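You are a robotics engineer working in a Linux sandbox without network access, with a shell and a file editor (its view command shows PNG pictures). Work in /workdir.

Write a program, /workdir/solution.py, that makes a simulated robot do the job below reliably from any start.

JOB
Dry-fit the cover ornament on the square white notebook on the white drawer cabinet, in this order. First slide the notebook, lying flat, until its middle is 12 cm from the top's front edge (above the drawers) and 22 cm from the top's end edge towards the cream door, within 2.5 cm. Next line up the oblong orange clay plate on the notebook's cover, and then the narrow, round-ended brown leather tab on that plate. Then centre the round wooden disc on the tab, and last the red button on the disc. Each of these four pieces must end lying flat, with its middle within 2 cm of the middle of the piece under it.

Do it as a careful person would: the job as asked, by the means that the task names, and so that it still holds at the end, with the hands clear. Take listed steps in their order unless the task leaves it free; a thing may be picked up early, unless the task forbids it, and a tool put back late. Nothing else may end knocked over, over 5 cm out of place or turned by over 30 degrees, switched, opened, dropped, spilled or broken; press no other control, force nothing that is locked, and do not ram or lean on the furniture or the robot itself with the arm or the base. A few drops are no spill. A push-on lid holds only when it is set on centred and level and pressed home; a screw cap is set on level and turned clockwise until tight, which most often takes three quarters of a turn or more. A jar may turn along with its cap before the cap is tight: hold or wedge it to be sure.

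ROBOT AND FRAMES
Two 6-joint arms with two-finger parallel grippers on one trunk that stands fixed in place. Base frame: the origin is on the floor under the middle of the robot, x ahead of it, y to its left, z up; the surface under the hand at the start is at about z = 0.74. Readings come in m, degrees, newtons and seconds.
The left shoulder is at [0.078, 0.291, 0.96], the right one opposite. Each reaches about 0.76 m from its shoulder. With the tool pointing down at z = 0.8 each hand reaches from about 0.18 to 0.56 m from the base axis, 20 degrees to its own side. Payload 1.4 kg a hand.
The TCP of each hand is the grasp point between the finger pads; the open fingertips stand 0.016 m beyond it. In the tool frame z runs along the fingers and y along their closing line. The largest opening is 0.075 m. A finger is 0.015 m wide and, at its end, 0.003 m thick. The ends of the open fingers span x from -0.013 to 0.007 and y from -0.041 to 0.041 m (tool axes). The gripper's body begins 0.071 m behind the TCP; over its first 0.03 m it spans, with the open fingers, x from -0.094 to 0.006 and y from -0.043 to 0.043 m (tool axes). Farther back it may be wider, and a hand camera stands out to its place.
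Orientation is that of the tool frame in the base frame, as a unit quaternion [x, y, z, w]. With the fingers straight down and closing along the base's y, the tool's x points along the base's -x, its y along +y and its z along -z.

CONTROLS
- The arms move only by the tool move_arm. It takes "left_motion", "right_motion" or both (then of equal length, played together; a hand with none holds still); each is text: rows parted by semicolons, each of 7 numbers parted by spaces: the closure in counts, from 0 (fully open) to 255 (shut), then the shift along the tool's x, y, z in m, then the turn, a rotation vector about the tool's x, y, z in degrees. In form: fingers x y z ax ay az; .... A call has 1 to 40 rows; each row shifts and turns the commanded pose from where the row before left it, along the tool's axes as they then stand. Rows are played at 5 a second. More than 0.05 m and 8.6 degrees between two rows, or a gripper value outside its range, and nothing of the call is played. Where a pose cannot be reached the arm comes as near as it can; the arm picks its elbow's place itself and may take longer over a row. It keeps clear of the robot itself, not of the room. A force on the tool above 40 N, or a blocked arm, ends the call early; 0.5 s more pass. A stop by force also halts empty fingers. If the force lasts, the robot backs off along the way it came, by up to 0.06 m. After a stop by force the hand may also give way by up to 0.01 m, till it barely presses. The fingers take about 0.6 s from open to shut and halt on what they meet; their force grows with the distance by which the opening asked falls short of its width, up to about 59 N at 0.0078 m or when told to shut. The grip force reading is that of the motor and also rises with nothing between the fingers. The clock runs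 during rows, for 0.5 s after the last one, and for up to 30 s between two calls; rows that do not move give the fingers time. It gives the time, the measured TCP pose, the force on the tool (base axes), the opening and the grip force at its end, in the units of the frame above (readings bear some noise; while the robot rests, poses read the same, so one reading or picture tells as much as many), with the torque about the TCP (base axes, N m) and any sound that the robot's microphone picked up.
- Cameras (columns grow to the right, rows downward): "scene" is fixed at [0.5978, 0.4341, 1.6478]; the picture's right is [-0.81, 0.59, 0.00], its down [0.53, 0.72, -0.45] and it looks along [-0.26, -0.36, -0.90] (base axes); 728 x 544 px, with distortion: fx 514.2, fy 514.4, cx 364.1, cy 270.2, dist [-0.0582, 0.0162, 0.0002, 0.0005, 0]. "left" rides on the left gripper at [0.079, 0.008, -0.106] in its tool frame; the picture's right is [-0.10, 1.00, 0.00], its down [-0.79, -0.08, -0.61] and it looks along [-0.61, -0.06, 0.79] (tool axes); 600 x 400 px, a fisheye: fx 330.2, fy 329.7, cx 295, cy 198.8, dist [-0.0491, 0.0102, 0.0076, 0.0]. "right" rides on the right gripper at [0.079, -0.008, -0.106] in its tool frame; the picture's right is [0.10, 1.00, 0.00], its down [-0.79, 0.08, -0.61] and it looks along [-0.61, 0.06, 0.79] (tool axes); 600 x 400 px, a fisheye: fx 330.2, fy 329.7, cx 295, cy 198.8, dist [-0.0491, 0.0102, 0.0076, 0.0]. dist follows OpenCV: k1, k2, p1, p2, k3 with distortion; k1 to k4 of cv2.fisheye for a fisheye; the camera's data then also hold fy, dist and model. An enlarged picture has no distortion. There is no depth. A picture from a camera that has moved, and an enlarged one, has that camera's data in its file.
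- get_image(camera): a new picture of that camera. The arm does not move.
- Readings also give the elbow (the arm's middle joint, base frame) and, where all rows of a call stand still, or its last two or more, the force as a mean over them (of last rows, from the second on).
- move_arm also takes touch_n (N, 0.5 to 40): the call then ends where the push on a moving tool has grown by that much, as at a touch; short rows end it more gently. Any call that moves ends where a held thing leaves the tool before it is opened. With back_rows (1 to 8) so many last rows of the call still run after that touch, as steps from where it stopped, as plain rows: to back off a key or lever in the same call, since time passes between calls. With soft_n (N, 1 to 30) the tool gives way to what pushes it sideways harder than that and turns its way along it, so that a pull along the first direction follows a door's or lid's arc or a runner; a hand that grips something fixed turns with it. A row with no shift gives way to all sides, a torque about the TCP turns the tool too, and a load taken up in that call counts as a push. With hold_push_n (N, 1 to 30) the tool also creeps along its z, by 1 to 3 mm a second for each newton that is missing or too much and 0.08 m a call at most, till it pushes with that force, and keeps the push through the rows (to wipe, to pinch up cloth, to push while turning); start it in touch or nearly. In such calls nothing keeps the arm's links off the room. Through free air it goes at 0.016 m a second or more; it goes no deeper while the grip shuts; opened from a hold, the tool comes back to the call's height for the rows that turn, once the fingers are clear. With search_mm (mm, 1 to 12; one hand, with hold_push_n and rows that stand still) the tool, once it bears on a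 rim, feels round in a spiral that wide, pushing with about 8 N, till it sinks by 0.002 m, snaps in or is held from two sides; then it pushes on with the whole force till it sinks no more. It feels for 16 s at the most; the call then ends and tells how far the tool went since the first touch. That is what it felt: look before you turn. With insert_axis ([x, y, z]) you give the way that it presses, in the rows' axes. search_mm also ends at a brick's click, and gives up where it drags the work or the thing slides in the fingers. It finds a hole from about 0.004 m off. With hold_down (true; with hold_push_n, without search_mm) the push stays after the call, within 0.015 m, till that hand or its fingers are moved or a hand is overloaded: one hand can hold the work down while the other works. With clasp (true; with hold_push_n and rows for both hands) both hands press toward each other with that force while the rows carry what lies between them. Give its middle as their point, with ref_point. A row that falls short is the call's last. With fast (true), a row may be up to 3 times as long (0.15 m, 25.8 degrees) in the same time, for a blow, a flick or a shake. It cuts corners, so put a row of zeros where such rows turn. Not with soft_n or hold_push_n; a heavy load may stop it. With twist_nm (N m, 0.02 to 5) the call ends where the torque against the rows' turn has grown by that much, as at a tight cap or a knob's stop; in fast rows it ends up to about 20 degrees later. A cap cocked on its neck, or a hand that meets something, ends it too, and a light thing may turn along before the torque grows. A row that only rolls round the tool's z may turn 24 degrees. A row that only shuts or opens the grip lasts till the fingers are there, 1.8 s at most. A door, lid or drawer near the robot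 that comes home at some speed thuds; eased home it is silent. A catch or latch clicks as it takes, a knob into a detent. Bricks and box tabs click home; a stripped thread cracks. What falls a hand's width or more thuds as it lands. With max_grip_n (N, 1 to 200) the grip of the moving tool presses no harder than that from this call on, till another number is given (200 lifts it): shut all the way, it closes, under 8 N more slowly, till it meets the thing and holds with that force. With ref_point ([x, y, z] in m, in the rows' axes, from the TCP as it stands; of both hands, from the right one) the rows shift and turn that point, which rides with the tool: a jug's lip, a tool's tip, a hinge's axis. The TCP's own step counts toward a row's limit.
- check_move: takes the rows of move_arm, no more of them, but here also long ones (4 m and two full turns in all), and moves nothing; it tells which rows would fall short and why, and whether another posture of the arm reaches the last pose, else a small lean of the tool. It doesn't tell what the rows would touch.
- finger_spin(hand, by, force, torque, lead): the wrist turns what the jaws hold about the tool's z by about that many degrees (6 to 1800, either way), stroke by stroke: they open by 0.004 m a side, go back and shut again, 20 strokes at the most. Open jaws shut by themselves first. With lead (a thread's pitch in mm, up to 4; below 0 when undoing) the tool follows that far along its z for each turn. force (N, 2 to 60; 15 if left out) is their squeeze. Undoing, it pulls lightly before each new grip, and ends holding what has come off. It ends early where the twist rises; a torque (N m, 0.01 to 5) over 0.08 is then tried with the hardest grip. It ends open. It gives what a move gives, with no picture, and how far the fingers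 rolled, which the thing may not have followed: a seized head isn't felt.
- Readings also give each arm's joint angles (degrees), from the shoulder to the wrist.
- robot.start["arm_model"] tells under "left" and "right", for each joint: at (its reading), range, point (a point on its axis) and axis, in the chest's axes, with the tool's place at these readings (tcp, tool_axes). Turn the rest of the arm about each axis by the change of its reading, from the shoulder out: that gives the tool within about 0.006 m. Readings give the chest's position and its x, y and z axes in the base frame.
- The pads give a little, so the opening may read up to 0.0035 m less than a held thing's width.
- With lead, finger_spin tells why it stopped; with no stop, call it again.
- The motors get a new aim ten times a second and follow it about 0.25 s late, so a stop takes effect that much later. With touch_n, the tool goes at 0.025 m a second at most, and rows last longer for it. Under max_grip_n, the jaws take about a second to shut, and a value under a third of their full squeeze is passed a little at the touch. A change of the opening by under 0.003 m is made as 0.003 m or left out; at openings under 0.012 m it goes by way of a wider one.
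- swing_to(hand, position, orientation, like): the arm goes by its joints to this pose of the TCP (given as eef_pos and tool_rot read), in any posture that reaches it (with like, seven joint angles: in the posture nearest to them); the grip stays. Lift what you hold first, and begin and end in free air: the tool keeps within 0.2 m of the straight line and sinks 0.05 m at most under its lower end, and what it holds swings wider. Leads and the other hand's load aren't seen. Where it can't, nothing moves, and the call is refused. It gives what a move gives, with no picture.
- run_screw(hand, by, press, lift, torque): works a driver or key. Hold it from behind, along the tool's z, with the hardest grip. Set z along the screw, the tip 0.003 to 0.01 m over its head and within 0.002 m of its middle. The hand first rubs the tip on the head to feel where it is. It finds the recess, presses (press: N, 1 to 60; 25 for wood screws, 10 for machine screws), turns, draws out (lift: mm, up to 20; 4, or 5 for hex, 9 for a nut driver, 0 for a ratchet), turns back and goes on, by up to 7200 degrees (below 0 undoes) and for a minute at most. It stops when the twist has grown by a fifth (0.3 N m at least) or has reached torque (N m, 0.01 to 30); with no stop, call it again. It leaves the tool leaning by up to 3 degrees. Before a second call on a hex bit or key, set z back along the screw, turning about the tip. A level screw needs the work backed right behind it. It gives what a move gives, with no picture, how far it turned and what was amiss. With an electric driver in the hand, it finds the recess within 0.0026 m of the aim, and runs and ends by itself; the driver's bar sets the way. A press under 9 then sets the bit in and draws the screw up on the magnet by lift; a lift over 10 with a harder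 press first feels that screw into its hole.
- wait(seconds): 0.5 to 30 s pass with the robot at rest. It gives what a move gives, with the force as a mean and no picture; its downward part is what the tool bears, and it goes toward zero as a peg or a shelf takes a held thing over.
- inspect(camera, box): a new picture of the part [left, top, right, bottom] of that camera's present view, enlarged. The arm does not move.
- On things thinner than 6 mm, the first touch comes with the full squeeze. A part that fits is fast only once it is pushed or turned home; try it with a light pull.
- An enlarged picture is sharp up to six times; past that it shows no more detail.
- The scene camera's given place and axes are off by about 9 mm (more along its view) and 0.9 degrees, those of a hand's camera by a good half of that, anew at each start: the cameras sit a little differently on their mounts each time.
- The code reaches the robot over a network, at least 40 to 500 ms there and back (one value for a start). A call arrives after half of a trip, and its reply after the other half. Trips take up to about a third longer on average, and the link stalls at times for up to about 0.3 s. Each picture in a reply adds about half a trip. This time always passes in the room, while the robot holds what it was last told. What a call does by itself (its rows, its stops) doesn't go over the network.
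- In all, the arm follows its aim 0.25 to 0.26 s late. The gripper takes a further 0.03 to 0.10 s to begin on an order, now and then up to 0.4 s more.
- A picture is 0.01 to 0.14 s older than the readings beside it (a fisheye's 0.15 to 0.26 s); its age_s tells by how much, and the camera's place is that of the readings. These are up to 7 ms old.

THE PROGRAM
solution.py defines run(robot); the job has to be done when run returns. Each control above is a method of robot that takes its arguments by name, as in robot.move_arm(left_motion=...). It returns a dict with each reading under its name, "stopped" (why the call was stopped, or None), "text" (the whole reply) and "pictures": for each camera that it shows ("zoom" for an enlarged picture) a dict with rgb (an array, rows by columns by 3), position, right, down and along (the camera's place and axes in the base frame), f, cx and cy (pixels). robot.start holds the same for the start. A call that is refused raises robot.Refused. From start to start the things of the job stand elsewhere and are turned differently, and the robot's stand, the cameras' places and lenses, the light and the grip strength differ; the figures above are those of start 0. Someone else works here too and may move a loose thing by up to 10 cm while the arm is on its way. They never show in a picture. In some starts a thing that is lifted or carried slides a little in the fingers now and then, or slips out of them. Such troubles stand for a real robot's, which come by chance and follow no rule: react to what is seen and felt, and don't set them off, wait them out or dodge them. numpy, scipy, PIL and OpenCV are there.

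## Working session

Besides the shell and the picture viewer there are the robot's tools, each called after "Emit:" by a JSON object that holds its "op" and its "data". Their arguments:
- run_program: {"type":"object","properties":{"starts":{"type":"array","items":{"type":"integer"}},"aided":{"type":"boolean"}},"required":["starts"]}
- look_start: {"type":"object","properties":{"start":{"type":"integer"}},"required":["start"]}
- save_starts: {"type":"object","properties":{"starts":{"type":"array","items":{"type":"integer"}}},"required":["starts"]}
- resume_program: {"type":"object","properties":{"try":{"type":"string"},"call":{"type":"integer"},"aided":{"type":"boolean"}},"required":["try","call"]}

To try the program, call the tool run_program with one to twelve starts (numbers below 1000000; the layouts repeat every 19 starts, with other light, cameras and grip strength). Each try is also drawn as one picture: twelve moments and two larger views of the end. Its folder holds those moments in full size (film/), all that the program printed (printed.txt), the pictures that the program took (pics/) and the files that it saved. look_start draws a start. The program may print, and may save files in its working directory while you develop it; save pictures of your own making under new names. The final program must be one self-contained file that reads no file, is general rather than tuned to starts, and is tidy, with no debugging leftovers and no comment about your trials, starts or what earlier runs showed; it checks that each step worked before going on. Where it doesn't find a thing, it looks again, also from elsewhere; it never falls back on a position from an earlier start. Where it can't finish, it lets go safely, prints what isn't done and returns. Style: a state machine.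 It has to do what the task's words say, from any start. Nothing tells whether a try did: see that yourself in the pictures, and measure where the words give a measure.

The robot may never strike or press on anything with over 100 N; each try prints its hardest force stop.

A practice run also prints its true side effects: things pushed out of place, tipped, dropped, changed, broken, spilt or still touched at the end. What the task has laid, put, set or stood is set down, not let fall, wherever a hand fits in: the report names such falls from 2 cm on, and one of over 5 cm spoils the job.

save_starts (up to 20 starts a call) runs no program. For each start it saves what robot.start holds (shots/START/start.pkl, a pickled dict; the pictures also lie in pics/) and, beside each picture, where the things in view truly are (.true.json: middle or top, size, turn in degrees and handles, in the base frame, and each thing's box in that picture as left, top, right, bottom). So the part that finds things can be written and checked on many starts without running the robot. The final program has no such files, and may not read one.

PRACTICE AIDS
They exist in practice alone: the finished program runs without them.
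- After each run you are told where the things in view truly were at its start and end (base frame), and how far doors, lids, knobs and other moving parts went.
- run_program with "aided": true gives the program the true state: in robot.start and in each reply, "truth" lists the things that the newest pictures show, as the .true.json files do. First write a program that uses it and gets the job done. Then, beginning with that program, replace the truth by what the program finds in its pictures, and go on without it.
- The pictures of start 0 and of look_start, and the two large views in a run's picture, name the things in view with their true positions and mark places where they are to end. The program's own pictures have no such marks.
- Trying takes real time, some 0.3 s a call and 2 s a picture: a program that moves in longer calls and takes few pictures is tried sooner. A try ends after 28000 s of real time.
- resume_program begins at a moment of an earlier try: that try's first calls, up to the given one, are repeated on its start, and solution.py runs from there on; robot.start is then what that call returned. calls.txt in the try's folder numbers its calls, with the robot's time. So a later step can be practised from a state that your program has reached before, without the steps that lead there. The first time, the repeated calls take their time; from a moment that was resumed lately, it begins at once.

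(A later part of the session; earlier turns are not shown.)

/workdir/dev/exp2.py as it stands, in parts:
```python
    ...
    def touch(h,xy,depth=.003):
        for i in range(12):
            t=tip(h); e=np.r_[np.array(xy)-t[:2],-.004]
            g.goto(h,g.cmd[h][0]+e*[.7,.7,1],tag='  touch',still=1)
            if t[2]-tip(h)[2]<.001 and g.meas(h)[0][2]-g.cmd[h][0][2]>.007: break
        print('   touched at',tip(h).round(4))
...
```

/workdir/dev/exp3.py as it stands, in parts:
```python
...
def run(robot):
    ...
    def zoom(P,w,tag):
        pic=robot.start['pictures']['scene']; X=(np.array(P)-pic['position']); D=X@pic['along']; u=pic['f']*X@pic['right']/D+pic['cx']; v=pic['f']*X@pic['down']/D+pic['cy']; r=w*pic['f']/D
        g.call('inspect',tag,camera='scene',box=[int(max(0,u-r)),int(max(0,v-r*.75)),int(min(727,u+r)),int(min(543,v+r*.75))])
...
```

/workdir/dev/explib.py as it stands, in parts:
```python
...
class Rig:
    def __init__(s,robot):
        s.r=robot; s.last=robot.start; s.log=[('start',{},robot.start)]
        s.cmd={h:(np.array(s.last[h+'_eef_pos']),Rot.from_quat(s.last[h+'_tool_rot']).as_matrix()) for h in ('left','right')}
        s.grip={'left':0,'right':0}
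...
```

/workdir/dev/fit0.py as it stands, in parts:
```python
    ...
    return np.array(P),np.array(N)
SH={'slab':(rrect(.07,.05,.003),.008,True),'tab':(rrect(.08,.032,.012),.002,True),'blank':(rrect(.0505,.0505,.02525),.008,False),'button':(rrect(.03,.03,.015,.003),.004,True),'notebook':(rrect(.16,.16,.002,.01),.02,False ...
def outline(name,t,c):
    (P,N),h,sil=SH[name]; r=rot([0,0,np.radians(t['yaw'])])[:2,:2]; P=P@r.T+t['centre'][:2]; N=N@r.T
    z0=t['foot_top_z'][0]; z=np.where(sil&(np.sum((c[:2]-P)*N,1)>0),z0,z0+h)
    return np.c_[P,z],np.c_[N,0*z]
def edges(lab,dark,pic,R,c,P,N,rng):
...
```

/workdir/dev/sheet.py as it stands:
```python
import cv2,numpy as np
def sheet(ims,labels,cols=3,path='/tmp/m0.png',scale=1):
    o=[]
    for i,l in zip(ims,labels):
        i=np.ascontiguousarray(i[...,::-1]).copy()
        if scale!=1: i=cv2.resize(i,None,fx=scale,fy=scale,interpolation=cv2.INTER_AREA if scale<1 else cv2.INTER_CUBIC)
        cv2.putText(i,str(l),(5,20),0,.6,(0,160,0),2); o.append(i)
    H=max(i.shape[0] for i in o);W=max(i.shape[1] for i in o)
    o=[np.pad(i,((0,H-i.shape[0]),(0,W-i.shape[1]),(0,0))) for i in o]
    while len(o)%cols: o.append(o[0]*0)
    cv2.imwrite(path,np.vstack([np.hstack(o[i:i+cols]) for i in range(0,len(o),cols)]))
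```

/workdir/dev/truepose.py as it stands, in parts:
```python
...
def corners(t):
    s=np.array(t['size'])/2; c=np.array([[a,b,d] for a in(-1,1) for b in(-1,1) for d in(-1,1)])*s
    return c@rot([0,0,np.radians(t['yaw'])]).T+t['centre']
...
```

```bash
cd /workdir/dev && cat > p1_base.py <<'E'
"""Dry-fit the cover ornament: slide the notebook to its place, then stack the four pieces on it.

World  finds the things by their outlines and keeps one estimate of where they lie and of how far
       each camera, and with it each hand, is from where it is read.
Arm    moves one soft-jointed arm in that corrected frame and finds surfaces by touch.
Job    is the state machine; every step is checked by sight or feel before the next one begins.
"""
import itertools
from collections import namedtuple

import cv2
import numpy as np
from scipy.spatial.transform import Rotation

# The job. Lengths are in metres and angles in radians, unless a name says degrees.
TOP_Z = 0.74
FROM_FRONT_EDGE, FROM_END_EDGE = 0.12, 0.22
STACK = ("notebook", "plate", "tab", "disc", "button")
PIECES = STACK[1:]
SIDES = ("left", "right")

# A thing is a flat prism with rounded corners. It looks the same when turned by `symmetry_deg`
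# (0: round). `hue` and `value` bound its colour, taken relative to the white of the cabinet.
Shape = namedtuple("Shape", "length width radius height symmetry_deg hue value")
SHAPES = {
    "notebook": Shape(0.160, 0.160, 0.002, 0.020, 90, None, (0.55, 2.0)),
    "plate": Shape(0.0705, 0.0505, 0.003, 0.008, 180, (9, 27), (0.58, 2.0)),
    "tab": Shape(0.080, 0.032, 0.012, 0.002, 180, (8, 21), (0.15, 0.90)),
    "disc": Shape(0.0496, 0.0496, 0.0248, 0.008, 0, (22, 48), (0.42, 2.0)),
    "button": Shape(0.030, 0.030, 0.015, 0.005, 0, (-12, 6), (0.30, 2.0)),
    "corner": Shape(0.30, 0.30, 0.0, 0.0, 360, None, (0.55, 2.0)),  # of front edge and end edge
}

# The gripper, in tool axes.
MAX_GAP = 0.075
TIP = np.array([0.0, 0.0, 0.016])  # the middle between the ends of the fingers
APEX_X, APEX_Y = 0.006, 0.0022  # a finger's point as its camera sees it; y is beyond the pad
UP = np.array([0.0, 0.0, 1.0])


# ---------------------------------------------------------------------------------------------
# Geometry
# ---------------------------------------------------------------------------------------------
def rot(vector):
    return Rotation.from_rotvec(vector).as_matrix()


def rotvec(matrix):
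    return Rotation.from_matrix(matrix).as_rotvec()


def turn(yaw):
    """The matrix that turns plane vectors by yaw."""
    c, s = np.cos(yaw), np.sin(yaw)
    return np.array([[c, -s], [s, c]])


def wrap(angle, period):
    return (angle + period / 2) % period - period / 2


def ramp(value, low, high):
    """0 at low, 1 at high, straight between them."""
    return np.clip((value - low) / (high - low), 0.0, 1.0)


def hand_axes(yaw, tilt):
    """Tool axes with a level closing line: the fingers point down, tilted towards yaw."""
    return rot(yaw * UP) @ rot([0.0, -tilt, 0.0]) @ np.diag([-1.0, 1.0, -1.0])


def outline(name):
    """Points round a thing in its own plane axes, and the outward normal at each."""
    shape = SHAPES[name]
    if name == "corner":
        run = np.linspace(0.01, shape.length, 30)[:, None]
        return (np.vstack([run * [0, -1], run * [1, 0]]),
                np.repeat([[-1.0, 0.0], [0.0, 1.0]], len(run), axis=0))
    step = np.clip(shape.length / 22, 0.0025, 0.006)
    half = np.array([shape.length, shape.width]) / 2 - shape.radius
    points, normals = [], []
    for k, sign in enumerate([(1, 1), (-1, 1), (-1, -1), (1, -1)]):
        count = int(shape.radius * np.pi / 2 / step)
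        for i in range(count):
            normals.append(turn((k + (i + 0.5) / count) * np.pi / 2)[:, 0])
            points.append(half * sign + shape.radius * normals[-1])
        normal, along = turn((k + 1) * np.pi / 2).T
        count = int(2 * half[k % 2] / step)
        for i in range(count):
            normals.append(normal)
            points.append(half * sign + shape.radius * normal
                          + along * 2 * half[k % 2] * (i + 0.5) / count)
    return np.array(points), np.array(normals)


OUTLINES = {name: outline(name) for name in SHAPES}


def placed_outline(name, pose):
    """The outline of a thing at pose (x, y, z of its underside, yaw), in base axes."""
    points, normals = OUTLINES[name]
    return points @ turn(pose[3]).T + pose[:2], normals @ turn(pose[3]).T


def distance_to(name, pose, points):
    """How far plane points lie outside a thing's footprint; negative inside it."""
    shape = SHAPES[name]
    half = np.array([shape.length, shape.width]) / 2 - shape.radius
    excess = np.abs((points - pose[:2]) @ turn(pose[3])) - half
    return (np.linalg.norm(np.maximum(excess, 0), axis=-1)
            + np.minimum(excess.max(axis=-1), 0) - shape.radius)


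E
cat > p2_vision.py <<'E'
# ---------------------------------------------------------------------------------------------
# Seeing
# ---------------------------------------------------------------------------------------------
CELL = 0.002  # grid of the coarse search
DIRECTIONS = 16
SEARCH_MIDDLE, SEARCH_HALF = np.array([0.50, -0.08]), np.array([0.27, 0.46])

# Edge points of one thing in one picture: their indices in its outline, their heights above its
# underside, their pixels and their normals in the picture.
Marks = namedtuple("Marks", "index height pixels normals")
Sighting = namedtuple("Sighting", "pose marks")


def sample(image, pixels, border=0.0):
    pixels = pixels.astype(np.float32)
    return cv2.remap(image, pixels[..., 0], pixels[..., 1], cv2.INTER_LINEAR, borderValue=border)


def contrast(name, inside, outside):
    """The step in Lab colour across an edge, in units of a clear edge of that thing."""
    step = inside - outside
    if name == "notebook":  # lighter and less pink than its sides, its shadow and the cabinet
        return (step[..., 0] - step[..., 1]) / 3.0
    return np.sqrt(np.square(step).sum(axis=-1)) / (18.0 if name == "corner" else 14.0)


class View:
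    """One picture with its camera. An `offset` shifts that camera and turns it about `pivot`."""

    def __init__(self, picture, camera, pivot=None):
        self.picture, self.camera = picture, camera
        self.centre = np.array(picture["position"], float)
        self.pivot = self.centre.copy() if pivot is None else pivot
        self.axes = rot(rotvec(np.array([picture[k] for k in ("right", "down", "along")]).T))
        self.focal = np.array([picture["f"], picture.get("fy", picture["f"])])
        self.middle = np.array([picture["cx"], picture["cy"]])
        self.dist = np.array(picture.get("dist", np.zeros(5)), float)
        rgb = cv2.GaussianBlur(picture["rgb"].astype(np.float32), (0, 0), 0.8)
        rgb /= self.white(rgb)
        self.lab = cv2.cvtColor(np.clip(0.8 * rgb, 0, 1), cv2.COLOR_RGB2Lab)
        hue, self.saturation, self.value = cv2.split(cv2.cvtColor(rgb, cv2.COLOR_RGB2HSV))
        self.hue = wrap(hue, 360)
        robot = ((self.value < 0.45) & (self.saturation * self.value < 0.11)).astype(np.uint8)
        robot = cv2.morphologyEx(robot, cv2.MORPH_OPEN, np.ones((5, 5)))
        self.hidden = cv2.dilate(robot, np.ones((5, 5))).astype(np.float32)

    def white(self, rgb):
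        """The colour of the cabinet's top in this picture."""
        spots = np.mgrid[0.33:0.70:0.01, -0.30:0.20:0.01, TOP_Z:TOP_Z + 0.5].reshape(3, -1).T
        colours = sample(rgb, self.project(spots, np.zeros(6))[None])[0]
        colours = colours[colours.min(axis=1) > np.maximum(0.65 * colours.max(axis=1), 70)]
        if len(colours) < 30:
            return np.percentile(rgb.reshape(-1, 3), 90, axis=0).astype(np.float32) + 1
        light = colours.sum(axis=1)
        return np.median(colours[light >= np.median(light)], axis=0)

    def eye(self, offset):
        return self.pivot + offset[:3] + rot(offset[3:]) @ (self.centre - self.pivot)

    def project(self, points, offset):
        local = (points - self.eye(offset)) @ (rot(offset[3:]) @ self.axes)
        across = np.maximum(np.hypot(local[..., 0], local[..., 1]), 1e-9)
        angle, k = np.minimum(np.arctan2(across, local[..., 2]), 1.4), self.dist
        if self.picture.get("model") == "fisheye":
            radius = angle * np.polyval([*k[3::-1], 1.0], angle ** 2)
        else:
            radius = np.tan(angle) * np.polyval([k[4], k[1], k[0], 1.0], np.tan(angle) ** 2)
        return local[..., :2] * (radius / across)[..., None] * self.focal + self.middle

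    def fisheye_ray(self, pixel):
        plane = (pixel - self.middle) / self.focal
        angle = radius = np.linalg.norm(plane)
        for _ in range(8):
            angle = radius / np.polyval([*self.dist[3::-1], 1.0], angle ** 2)
        return self.axes @ np.append(np.sin(angle) * plane / radius, np.cos(angle))

    def likeness(self, name):
        """For each pixel, from 0 to 1: could it be the colour of this thing?"""
        shape = SHAPES[name]
        low, high = shape.value
        fit = ramp(self.value, low - 0.1, low) * ramp(self.value, high + 0.08, high)
        if shape.hue is None:
            return fit * ramp(self.saturation, 0.30, 0.18)
        low, high = shape.hue
        return (fit * ramp(self.saturation, 0.15, 0.30)
                * ramp(self.hue, low - 5, low) * ramp(self.hue, high + 5, high))

    def hide(self, name, pose, offset):
        """Masks a thing, so that the edges it covers don't count against the things under it."""
        points = placed_outline(name, pose)[0]
        solid = np.vstack([np.insert(points, 2, pose[2] + h, axis=1)
                           for h in (0.0, SHAPES[name].height)])
        hull = cv2.convexHull(self.project(solid, offset).round().astype(np.int32))
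        cv2.fillConvexPoly(self.hidden, hull, 1.0)

    def edge_levels(self, name, points, normals, offset):
        """The height at which each outline point shows as an edge, and whether it shows at all."""
        facing = ((self.eye(offset)[:2] - points) * normals).sum(axis=-1)
        if name == "corner":  # the top's edges stand out only against the floor beyond them
            return np.zeros(facing.shape), facing < -0.02
        own_sides = name in ("plate", "button")  # their sides have the colour of their faces
        height = np.where(own_sides & (facing > 0), 0.0, SHAPES[name].height)
        return height, np.ones(facing.shape, bool)

    def match(self, name, offset, middle, half, z, yaws):
        """The pose within `half` of `middle`, at height z, where the outline meets most edges."""
        points, normals = OUTLINES[name]
        pad = int(np.linalg.norm(points, axis=1).max() / CELL) + 2
        nx, ny = (np.asarray(half) / CELL).astype(int)
        grid = middle + CELL * np.moveaxis(
            np.mgrid[-nx - pad:nx + pad + 1, -ny - pad:ny + pad + 1], 0, -1)
        stack = np.dstack([self.lab, self.likeness(name)])
        layers = {}
        for height in {0.0, SHAPES[name].height}:
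            pixels = self.project(np.insert(grid, 2, z + height, axis=2), offset)
            layers[height] = (cv2.GaussianBlur(sample(stack, pixels), (0, 0), 0.6),
                              sample(self.hidden, pixels, 1.0))
        span = 1.6 if name in PIECES else 2.3
        votes = np.zeros((DIRECTIONS, *grid.shape[:2]), np.float32)
        for k in range(DIRECTIONS):
            normal = turn(2 * np.pi * k / DIRECTIONS)[:, 0]
            heights, shown = self.edge_levels(name, grid, normal, offset)
            for height, (colour, hidden) in layers.items():
                use = shown & (heights == height)
                if use.any():
                    inside, outside = (self.shifted(colour, s * normal) for s in (-span, span))
                    use &= sum(self.shifted(hidden, s * normal) for s in (-span, span)) < 0.2
                    edge = ramp(contrast(name, inside[..., :3], outside[..., :3]), 0.25, 1.0)
                    votes[k] += use * (inside[..., 3] * edge - 0.35)
        best, best_pose = 0.0, None
        for yaw in yaws:
            cells = np.round(points @ turn(yaw).T / CELL).astype(int) + pad
            angles = np.arctan2(normals[:, 1], normals[:, 0]) + yaw
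            bins = np.round(angles * DIRECTIONS / (2 * np.pi)).astype(int) % DIRECTIONS
            score = np.zeros((2 * nx + 1, 2 * ny + 1), np.float32)
            for (i, j), k in zip(cells, bins):
                score += votes[k, i:i + 2 * nx + 1, j:j + 2 * ny + 1]
            score = cv2.GaussianBlur(score, (0, 0), 0.8) / len(points)
            if score.max() > best:
                i, j = np.unravel_index(score.argmax(), score.shape)
                best, best_pose = score.max(), np.array([*grid[i + pad, j + pad], z, yaw])
        return best, best_pose

    @staticmethod
    def shifted(layer, cells):
        matrix = np.array([[1.0, 0.0, -cells[1]], [0.0, 1.0, -cells[0]]])
        return cv2.warpAffine(layer, matrix, layer.shape[1::-1], borderMode=cv2.BORDER_REPLICATE)

    def marks(self, name, pose, offset, reach):
        """The edges within `reach` of the outline, and how many outline points are in sight."""
        points, normals = placed_outline(name, pose)
        height, shown = self.edge_levels(name, points, normals, offset)
        pixels, out, along = (
            self.project(np.column_stack([points + step, pose[2] + height]), offset)
            for step in (0.0, 0.001 * normals, 0.001 * normals @ turn(np.pi / 2)))
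        along = along - pixels
        along /= np.maximum(np.linalg.norm(along, axis=1, keepdims=True), 1e-9)
        across = along @ turn(np.pi / 2)
        per_mm = ((out - pixels) * across).sum(axis=1)
        across *= np.sign(per_mm)[:, None]
        limit = np.maximum(np.abs(per_mm) * reach * 1000, 2.0)[:, None]
        steps = np.arange(-15.0, 15.1, 0.5)
        lines = pixels[:, None] + steps[:, None] * across[:, None]
        lab = np.mean([sample(self.lab, lines + s * along[:, None]) for s in (-2, 0, 2)], axis=0)
        hidden = sample(self.hidden, lines, 1.0) > 0.1
        near = np.abs(steps) <= limit
        shown &= ~(hidden & (np.abs(steps) <= 3)).any(axis=1)
        inside = np.roll(sample(self.likeness(name), lines), 5, axis=1)
        sharp, clear = (contrast(name, np.roll(lab, n, axis=1), np.roll(lab, -n, axis=1)) * inside
                        for n in (2, 4))
        usable = near & (np.abs(steps) <= 12) & ~hidden & ~np.roll(hidden, -4, axis=1)
        peaks = usable & (sharp >= np.roll(sharp, 1, axis=1)) & (sharp >= np.roll(sharp, -1, axis=1))
        score = peaks * np.sqrt(np.maximum(sharp, 0)) * np.exp(-0.7 * (steps / limit) ** 2)
        rows, best = np.arange(len(points)), score.argmax(axis=1)
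        index = np.flatnonzero(shown & (score[rows, best] > 0) & (clear[rows, best] > 0.45))
        before, peak, after = (sharp[index, best[index] + i] for i in (-1, 0, 1))
        shift = steps[best[index]] + 0.25 * (before - after) / (before - 2 * peak + after - 1e-6)
        found = pixels[index] + shift[:, None] * across[index]
        return Marks(index, height[index], found, across[index]), shown.sum()

    def misfit(self, name, marks, pose, offset):
        """How many pixels the outline lies from its marks."""
        points = placed_outline(name, pose)[0][marks.index]
        pixels = self.project(np.column_stack([points, pose[2] + marks.height]), offset)
        return ((pixels - marks.pixels) * marks.normals).sum(axis=1)

    def finger_point(self, near):
        """The pixel of the finger's point near a pixel, if it stands out against a light ground."""
        scale, size = 3, np.array([61, 71])
        patch = cv2.getRectSubPix(self.value, tuple(size), tuple(near))
        patch = cv2.resize(patch, None, fx=scale, fy=scale)
        dark, light = np.percentile(patch, [5, 75])
        labels = cv2.connectedComponents((patch < (dark + light) / 2).astype(np.uint8))[1]
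        low = labels[-1][labels[-1] > 0]
        if light - dark < 0.4 or len(low) == 0:
            return None
        ys, xs = np.nonzero(labels == np.bincount(low).argmax())
        top = ys.min()
        width = np.count_nonzero(ys == top + 8 * scale) / scale
        if top < 3 * scale or not 5 < width < 14:
            return None
        point = np.array([xs[ys < top + 2 * scale].mean(), top])
        return near + (point - 1) / scale - (size - 1) / 2


class World:
    """A Kalman filter over the cameras' offsets and the things' poses (x, y, underside, yaw)."""

    ANYWHERE = np.array([0.05, 0.05, 0.0003, 0.5])

    def __init__(self):
        self.slot, size = {}, 0
        for name in (*SIDES, "scene", *SHAPES):
            self.slot[name] = slice(size, size + (4 if name in SHAPES else 6))
            size = self.slot[name].stop
        self.mean, self.cov = np.zeros(size), np.eye(size) * 1e-8
        for side in SIDES:
            self.loosen(side, [0.007] * 3 + [0.04] * 3)
        self.loosen("scene", [0.012] * 3 + [0.016] * 3)
        self.known = set()
        self.held = None

    def __getitem__(self, name):
        return self.mean[self.slot[name]].copy()

    def loosen(self, name, sigma):
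        self.cov[self.slot[name], self.slot[name]] += np.diag(np.square(sigma))

    def put(self, name, pose, sigma):
        """Starts a thing's estimate afresh."""
        self.mean, self.cov = self.reset(self.mean, self.cov, name, pose, sigma)
        self.known.add(name)

    def reset(self, mean, cov, name, pose, sigma):
        mean, cov, slot = mean.copy(), cov.copy(), self.slot[name]
        cov[slot, :] = cov[:, slot] = 0.0
        mean[slot], cov[slot, slot] = pose, np.diag(np.square(sigma))
        return mean, cov

    def upper_face(self, name):
        return self[name][2] + SHAPES[name].height

    def resting_height(self, name, place):
        """The height of what a thing with its middle at this place lies on."""
        earlier = STACK[:STACK.index(name)] if name in STACK else ()
        return max([TOP_Z] + [self.upper_face(other) for other in earlier
                              if other in self.known and other != self.held
                              and distance_to(other, self[other], place) < 0])

    def observe(self, view, wanted=()):
        """Takes in a picture and returns the things seen; `wanted` ones are sought all over it."""
        for name in self.known - {"corner"}:
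            self.loosen(name, [0.0004, 0.0004, 0.0, 0.004])
        sightings = {}
        for name in sorted((*STACK[::-1], "corner"), key=lambda n: n != self.held):
            found = self.find_near(view, name) if name in self.known else None
            if found is None and name in wanted and name != self.held:
                found = self.find_anywhere(view, name)
            if found is not None:
                sightings[name] = found
            if name in PIECES and (found is not None or name == self.held):
                view.hide(name, self[name] if found is None else found.pose, self[view.camera])
        self.fuse(view, sightings)
        return set(sightings)

    def find_near(self, view, name):
        pose, offset = self[name], self[view.camera]
        spread = np.sqrt(np.diag(self.cov))
        camera, own = spread[self.slot[view.camera]], spread[self.slot[name]]
        lever = np.linalg.norm(pose[:3] - view.pivot)
        half = min(0.012 + 2 * np.linalg.norm([camera[:3].max(), lever * camera[3:].max()]), 0.06)
        count = 0 if SHAPES[name].symmetry_deg == 0 else 2 if own[3] < 0.1 else 6
        yaws = pose[3] + np.radians(4 if name in PIECES else 2.5) * np.arange(-count, count + 1)
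        guess = view.match(name, offset, pose[:2], [half, half], pose[2], yaws)[1]
        return self.refine(view, name, guess, least_in_sight=0.35)

    def find_anywhere(self, view, name):
        offset, symmetry = self[view.camera], SHAPES[name].symmetry_deg
        step = 7.5 if name in PIECES else 3.0
        yaws = np.radians(np.arange(-15, 16, step) if name == "corner"
                          else np.arange(-symmetry / 2, symmetry / 2, step) if symmetry else [0.0])
        guesses = [view.match(name, offset, SEARCH_MIDDLE, SEARCH_HALF, TOP_Z, yaws)]
        if name in PIECES and "notebook" in self.known:
            guesses.append(view.match(name, offset, self["notebook"][:2], [0.08, 0.08],
                                      self.upper_face("notebook") + 0.004, yaws))
        for _, guess in sorted(guesses, key=lambda g: -g[0]):
            if guess is None:
                continue
            z = self.resting_height(name, guess[:2])
            eye = view.eye(offset)
            middle = (eye + (guess[:3] - eye) * (z - eye[2]) / (guess[2] - eye[2]))[:2]
            guess = view.match(name, offset, middle, [0.012, 0.012], z, yaws)[1]
            found = self.refine(view, name, guess, least_in_sight=0.5)
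            if found is not None:
                return found
        return None

    def refine(self, view, name, guess, least_in_sight):
        """Fits one thing to the picture from a guess; returns the sighting if it is a sound one."""
        if guess is None:
            return None
        sigma = [0.02, 0.02, 0.006 if name == self.held else 0.002, 0.3]
        prior = self.reset(self.mean, self.cov, name, guess, sigma)
        state, slot, camera = prior[0], self.slot[name], self.slot[view.camera]
        for reach in (0.005, 0.003, 0.002, 0.002):
            marks, in_sight = view.marks(name, state[slot], state[camera], reach)
            if len(marks.index) < 10:
                return None
            state = self.solve(view, {name: marks}, *prior, state, spread=reach * 500)[0]
        good = np.abs(view.misfit(name, marks, state[slot], state[camera])) < 1.3
        marks = Marks(*(column[good] for column in marks))
        normals = OUTLINES[name][1]
        weakest_way = np.linalg.eigvalsh(normals[marks.index].T @ normals[marks.index])[0]
        if (in_sight < least_in_sight * len(normals) or weakest_way < 0.08 * len(normals)
                or good.sum() < (0.72 if name in PIECES else 0.55) * in_sight):
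            return None
        return Sighting(np.array([*state[slot][:2], guess[2], state[slot][3]]), marks)

    def solve(self, view, marks, mean, cov, state, spread=1.5):
        """Gauss-Newton over prior and marks: the new state, its information and its cost."""
        prior = np.linalg.inv(cov)
        for _ in range(3):
            information, pull = prior.copy(), prior @ (mean - state)
            cost = (state - mean) @ prior @ (state - mean)
            for name, found in marks.items():
                index = np.r_[self.slot[name], self.slot[view.camera]]
                trials = state[index] + 1e-5 * np.eye(11, 10, -1)
                error, *moved = (view.misfit(name, found, x[:4], x[4:]) for x in trials)
                slope = (np.array(moved) - error).T / 1e-5
                weight = 16.0 / len(error) / (1 + (error / spread) ** 2)
                information[np.ix_(index, index)] += slope.T @ (weight[:, None] * slope)
                pull[index] -= slope.T @ (weight * error)
                cost += 16.0 * np.mean(np.square(error))
            state = state + np.linalg.solve(information, pull)
        return state, information, cost

    def fuse(self, view, sightings):
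        """Updates the filter. A thing that doesn't fit its old place is taken to have been moved."""
        marks = {name: found.marks for name, found in sightings.items()}

        def attempt(moved):
            mean, cov, start = self.mean, self.cov, self.mean.copy()
            for name, found in sightings.items():
                pose, period = found.pose.copy(), np.radians(SHAPES[name].symmetry_deg)
                old_yaw = self[name][3]
                pose[3] = old_yaw + (wrap(pose[3] - old_yaw, period) if period else 0.0)
                if period and abs(pose[3] - found.pose[3]) > 1e-6:
                    pose[3] = found.pose[3]
                    mean = mean.copy()
                    mean[self.slot[name]][3] = pose[3] + wrap(old_yaw - pose[3], period)
                elif not period:
                    pose[3] = found.pose[3]
                    mean = mean.copy()
                    mean[self.slot[name]][3] = pose[3]
                if name in moved:
                    sigma = self.ANYWHERE + [0, 0, 0.005 * (name == self.held), 0]
                    mean, cov = self.reset(mean, cov, name, pose, sigma)
                start[self.slot[name]] = pose
            return self.solve(view, marks, mean, cov, start, spread=np.inf)

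        moved = {name for name in sightings if name not in self.known or name == self.held}
        result = attempt(moved)
        while result[2] > 20 and set(sightings) - moved:
            options = {name: attempt(moved | {name}) for name in sorted(set(sightings) - moved)}
            name = min(options, key=lambda n: options[n][2] + 30 * (n == "corner"))
            if options[name][2] > result[2] - 18:
                break
            moved.add(name)
            result = options[name]
        self.mean, self.cov = result[0], np.linalg.inv(result[1])
        self.known |= set(sightings)
        self.last = (moved, result[2], sightings)


E
cat > t_start.py <<'E'
import pickle,json,sys,time
exec(open('p1_base.py').read()+open('p2_vision.py').read())
from sheet import sheet
np.set_printoptions(precision=0,suppress=True,linewidth=200)
NM={'notebook':'notebook','slab':'plate','tab':'tab','blank':'disc','button':'button'}
def truth_dict(tr):
    T={}
    for t in tr:
        n=t['name'].split()[-1]
        if n in NM: T[NM[n]]=np.array([*t['centre'][:2],t['foot_top_z'][0],np.radians(t['yaw'])])
        if t['name']=='side cabinet top': T['corner']=np.array([t['top'][0]-.219,t['top'][1]+.38,.74,0])
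    return T
def draw(w,v):
    out=v.picture['rgb'].copy()
    for n,s in w.last[2].items():
        for u in s.marks.pixels: cv2.circle(out,(int(u[0]*16),int(u[1]*16)),20,(0,0,255) if n in('corner','tab') else (0,255,0),-1,cv2.LINE_AA,4)
    return out
if __name__=='__main__':
  outs=[]
  for s in range(19):
    d=pickle.load(open(f'/workdir/shots/{s}/start.pkl','rb')); T={}
    for c in ['scene','left','right']: T.update(truth_dict(json.load(open(f'/workdir/shots/{s}/pics/000_{c}.true.json'))['things']))
    for c in ['scene','right','left']:
        w=World(); t0=time.time()
        v=View(d['pictures'][c],c,None if c=='scene' else np.array(d[c+'_eef_pos'])); seen=w.observe(v,tuple(SHAPES))
        print(s,c[0],'%.1fs'%(time.time()-t0),' '.join(f"{n[:3]}{((w[n]-T[n])[:2]*1000).round().astype(int).tolist()}{len(w.last[2][n].marks.index)}".replace(' ','') for n in SHAPES if n in seen),'| miss',[n[:3] for n in SHAPES if n not in seen] if c!='left' else '','c%.0f'%w.last[1])
        cv2.imwrite(f'/tmp/d_{s}_{c}.png',draw(w,v)[...,::-1])
E
python3 t_start.py
```

```text
0 s 1.6s not[-6,2]104 pla[-3,0]70 tab[-3,0]54 dis[-3,2]51 but[-9,-2]36 | miss ['cor'] c18
0 r 1.4s not[3,-22]73 pla[9,-13]70 tab[10,-14]54 dis[12,-17]59 | miss ['but', 'cor'] c52
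0 l 1.4s not[1,-3]104 pla[0,-8]70 tab[-1,-11]54 dis[1,-11]39 but[4,1]36 | miss  c45
1 s 1.4s not[-16,15]99 pla[-16,13]67 tab[-16,12]54 dis[-16,14]58 but[-16,14]36 | miss ['cor'] c15
1 r 1.4s not[-12,2]72 pla[0,-1]70 tab[-2,-4]54 but[-14,-4]36 | miss ['dis', 'cor'] c9
1 l 1.3s not[-19,-12]76 but[-13,-4]36 | miss  c3
2 s 1.4s not[-11,9]81 pla[-13,8]59 tab[-13,8]54 dis[-13,8]58 but[-12,10]36 | miss ['cor'] c18
2 r 1.4s not[-14,7]51 pla[7,7]70 tab[5,5]54 but[-9,-5]24 | miss ['dis', 'cor'] c10
2 l 1.3s not[-13,-9]73 but[-9,-6]36 | miss  c4
3 s 1.3s not[-125,-527]41 pla[37,-5]70 tab[36,-5]54 dis[38,-3]55 but[30,1]36 | miss ['cor'] c24
3 r 1.5s not[-163,-507]41 pla[5,6]70 tab[2,9]51 | miss ['dis', 'but', 'cor'] c13
3 l 1.3s not[-18,24]53 dis[-32,41]60 but[-11,6]36 | miss  c11
4 s 1.3s not[-11,14]104 pla[-8,14]69 tab[-8,14]54 dis[-9,14]60 but[-12,11]36 | miss ['cor'] c20
4 r 1.4s pla[4,-6]41 tab[4,-5]54 dis[5,-4]59 but[1,-6]36 | miss ['not', 'cor'] c104
4 l 1.3s not[-2,-11]62 tab[-4,-11]54 dis[-4,-11]57 but[-1,-12]36 | miss  c4
5 s 1.3s not[-5,-12]102 pla[-5,-14]69 tab[-5,-14]54 dis[-4,-12]60 but[-5,-13]36 | miss ['cor'] c19
5 r 1.4s not[-18,6]62 pla[-7,0]70 tab[-4,-4]53 but[-21,2]36 | miss ['dis', 'cor'] c15
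5 l 1.2s pla[-34,-24]64 dis[-37,-31]60 | miss  c41
6 s 1.3s not[-11,-22]100 pla[-13,-23]70 tab[-14,-24]54 dis[-14,-25]50 but[-11,-21]36 | miss ['cor'] c16
6 r 1.5s not[11,17]64 pla[7,6]67 tab[6,1]54 dis[6,1]57 but[9,23]36 | miss ['cor'] c16
6 l 1.4s not[-25,-19]88 tab[-235,549]22 but[-24,-16]36 | miss  c5
7 s 1.4s not[-1,15]103 pla[-2,14]70 tab[-2,14]54 dis[-2,14]54 but[-1,17]36 cor[3,17]53 | miss [] c30
7 r 1.4s not[17,-7]56 pla[11,-4]70 tab[7,-5]54 dis[10,-8]57 but[21,-2]36 | miss ['cor'] c117
7 l 1.3s tab[-86,546]26 but[-2,-31]36 | miss  c5
8 s 1.4s not[125,72]59 pla[12,21]69 tab[13,18]54 dis[14,26]46 but[11,36]36 cor[11,35]33 | miss [] c23
8 r 1.4s not[-2,22]48 pla[-6,9]70 tab[-6,7]54 but[-1,27]36 | miss ['dis', 'cor'] c7
8 l 1.4s not[4,0]51 pla[16,-11]56 tab[19,-11]54 but[1,-6]36 | miss  c13
9 s 1.4s not[-15,16]89 pla[-14,14]70 tab[-13,13]54 dis[-13,13]60 but[-16,18]36 | miss ['cor'] c24
9 r 1.5s not[-19,11]74 pla[-7,3]70 tab[0,-3]54 but[-25,3]36 | miss ['dis', 'cor'] c10
9 l 1.3s not[-6,1]59 pla[-7,-3]70 dis[-7,-3]35 but[-6,1]36 | miss  c10
10 s 1.3s not[17,1]104 pla[18,2]66 tab[17,4]54 dis[17,2]57 | miss ['but', 'cor'] c12
10 r 1.4s not[9,-7]63 pla[17,-8]70 tab[13,-8]54 dis[13,-7]60 but[10,-9]36 | miss ['cor'] c41
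10 l 1.4s not[9,26]67 but[11,15]36 | miss  c1
11 s 1.3s not[-8,21]91 pla[-7,22]56 tab[-7,27]54 dis[-9,27]59 but[-9,15]36 | miss ['cor'] c12
11 r 1.4s not[26,12]53 pla[12,5]70 tab[9,5]54 dis[12,-2]58 but[31,21]36 | miss ['cor'] c25
11 l 1.3s pla[-3,0]65 dis[1,-12]58 but[11,2]36 | miss  c13
12 s 1.3s not[-3,-4]101 pla[-3,-6]70 tab[-3,-7]54 dis[-3,-6]50 but[-4,-5]36 | miss ['cor'] c76
12 r 1.4s pla[-5,9]70 tab[-4,7]54 dis[1,14]56 but[-4,27]36 | miss ['not', 'cor'] c15
12 l 1.4s not[-23,-3]69 dis[-30,9]60 but[-12,-8]36 | miss  c34
13 s 1.4s not[28,20]104 pla[34,16]69 tab[37,18]54 dis[33,19]55 but[26,16]36 | miss ['cor'] c11
13 r 1.4s pla[21,15]70 tab[19,6]54 but[44,38]36 | miss ['not', 'dis', 'cor'] c7
13 l 1.3s not[21,32]62 tab[28,48]45 dis[22,44]60 but[21,14]36 | miss  c36
14 s 1.3s not[-15,-3]104 pla[-11,-8]62 tab[-10,-10]54 dis[-12,-2]56 but[-17,-7]36 | miss ['cor'] c12
14 r 1.3s not[-2,3]64 pla[4,0]70 tab[4,-2]54 dis[5,2]59 but[-3,0]36 | miss ['cor'] c154
14 l 1.3s not[15,7]59 tab[77,63]22 dis[22,9]58 but[14,1]36 | miss  c4
15 s 1.3s not[4,12]100 pla[2,12]70 tab[3,11]54 dis[3,11]45 but[3,13]36 cor[7,13]37 | miss [] c19
15 r 1.4s not[-11,3]49 pla[-6,-1]70 tab[-3,-3]54 dis[-4,1]59 but[-12,6]36 | miss ['cor'] c19
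15 l 1.3s but[-1,28]36 | miss  c1
16 s 1.2s not[0,60]74 pla[-2,57]70 tab[-3,52]54 dis[-2,53]58 but[1,68]19 | miss ['cor'] c9
16 r 1.3s not[-15,20]73 pla[-3,7]70 tab[6,9]54 dis[1,14]59 but[-20,11]36 | miss ['cor'] c43
16 l 1.4s not[1,4]85 pla[10,-9]70 tab[18,-11]54 dis[15,-4]59 but[-2,-5]30 | miss  c23
17 s 1.2s not[-157,-3]61 pla[11,-36]66 tab[11,-34]54 dis[10,-36]58 | miss ['but', 'cor'] c12
17 r 1.4s not[-148,58]62 pla[-3,-1]70 tab[-14,2]54 dis[-1,-10]57 but[29,39]36 | miss ['cor'] c48
17 l 1.3s not[-9,17]72 but[-2,15]36 | miss  c2
18 s 1.4s not[-18,10]104 pla[-19,9]67 tab[-20,8]54 dis[-19,9]58 but[-18,8]36 | miss ['cor'] c12
18 r 1.5s not[-79,20]79 pla[23,5]70 tab[21,6]54 but[32,14]36 | miss ['dis', 'cor'] c21
18 l 1.4s not[-27,16]62 dis[-47,32]43 but[-21,4]36 | miss  c12
```

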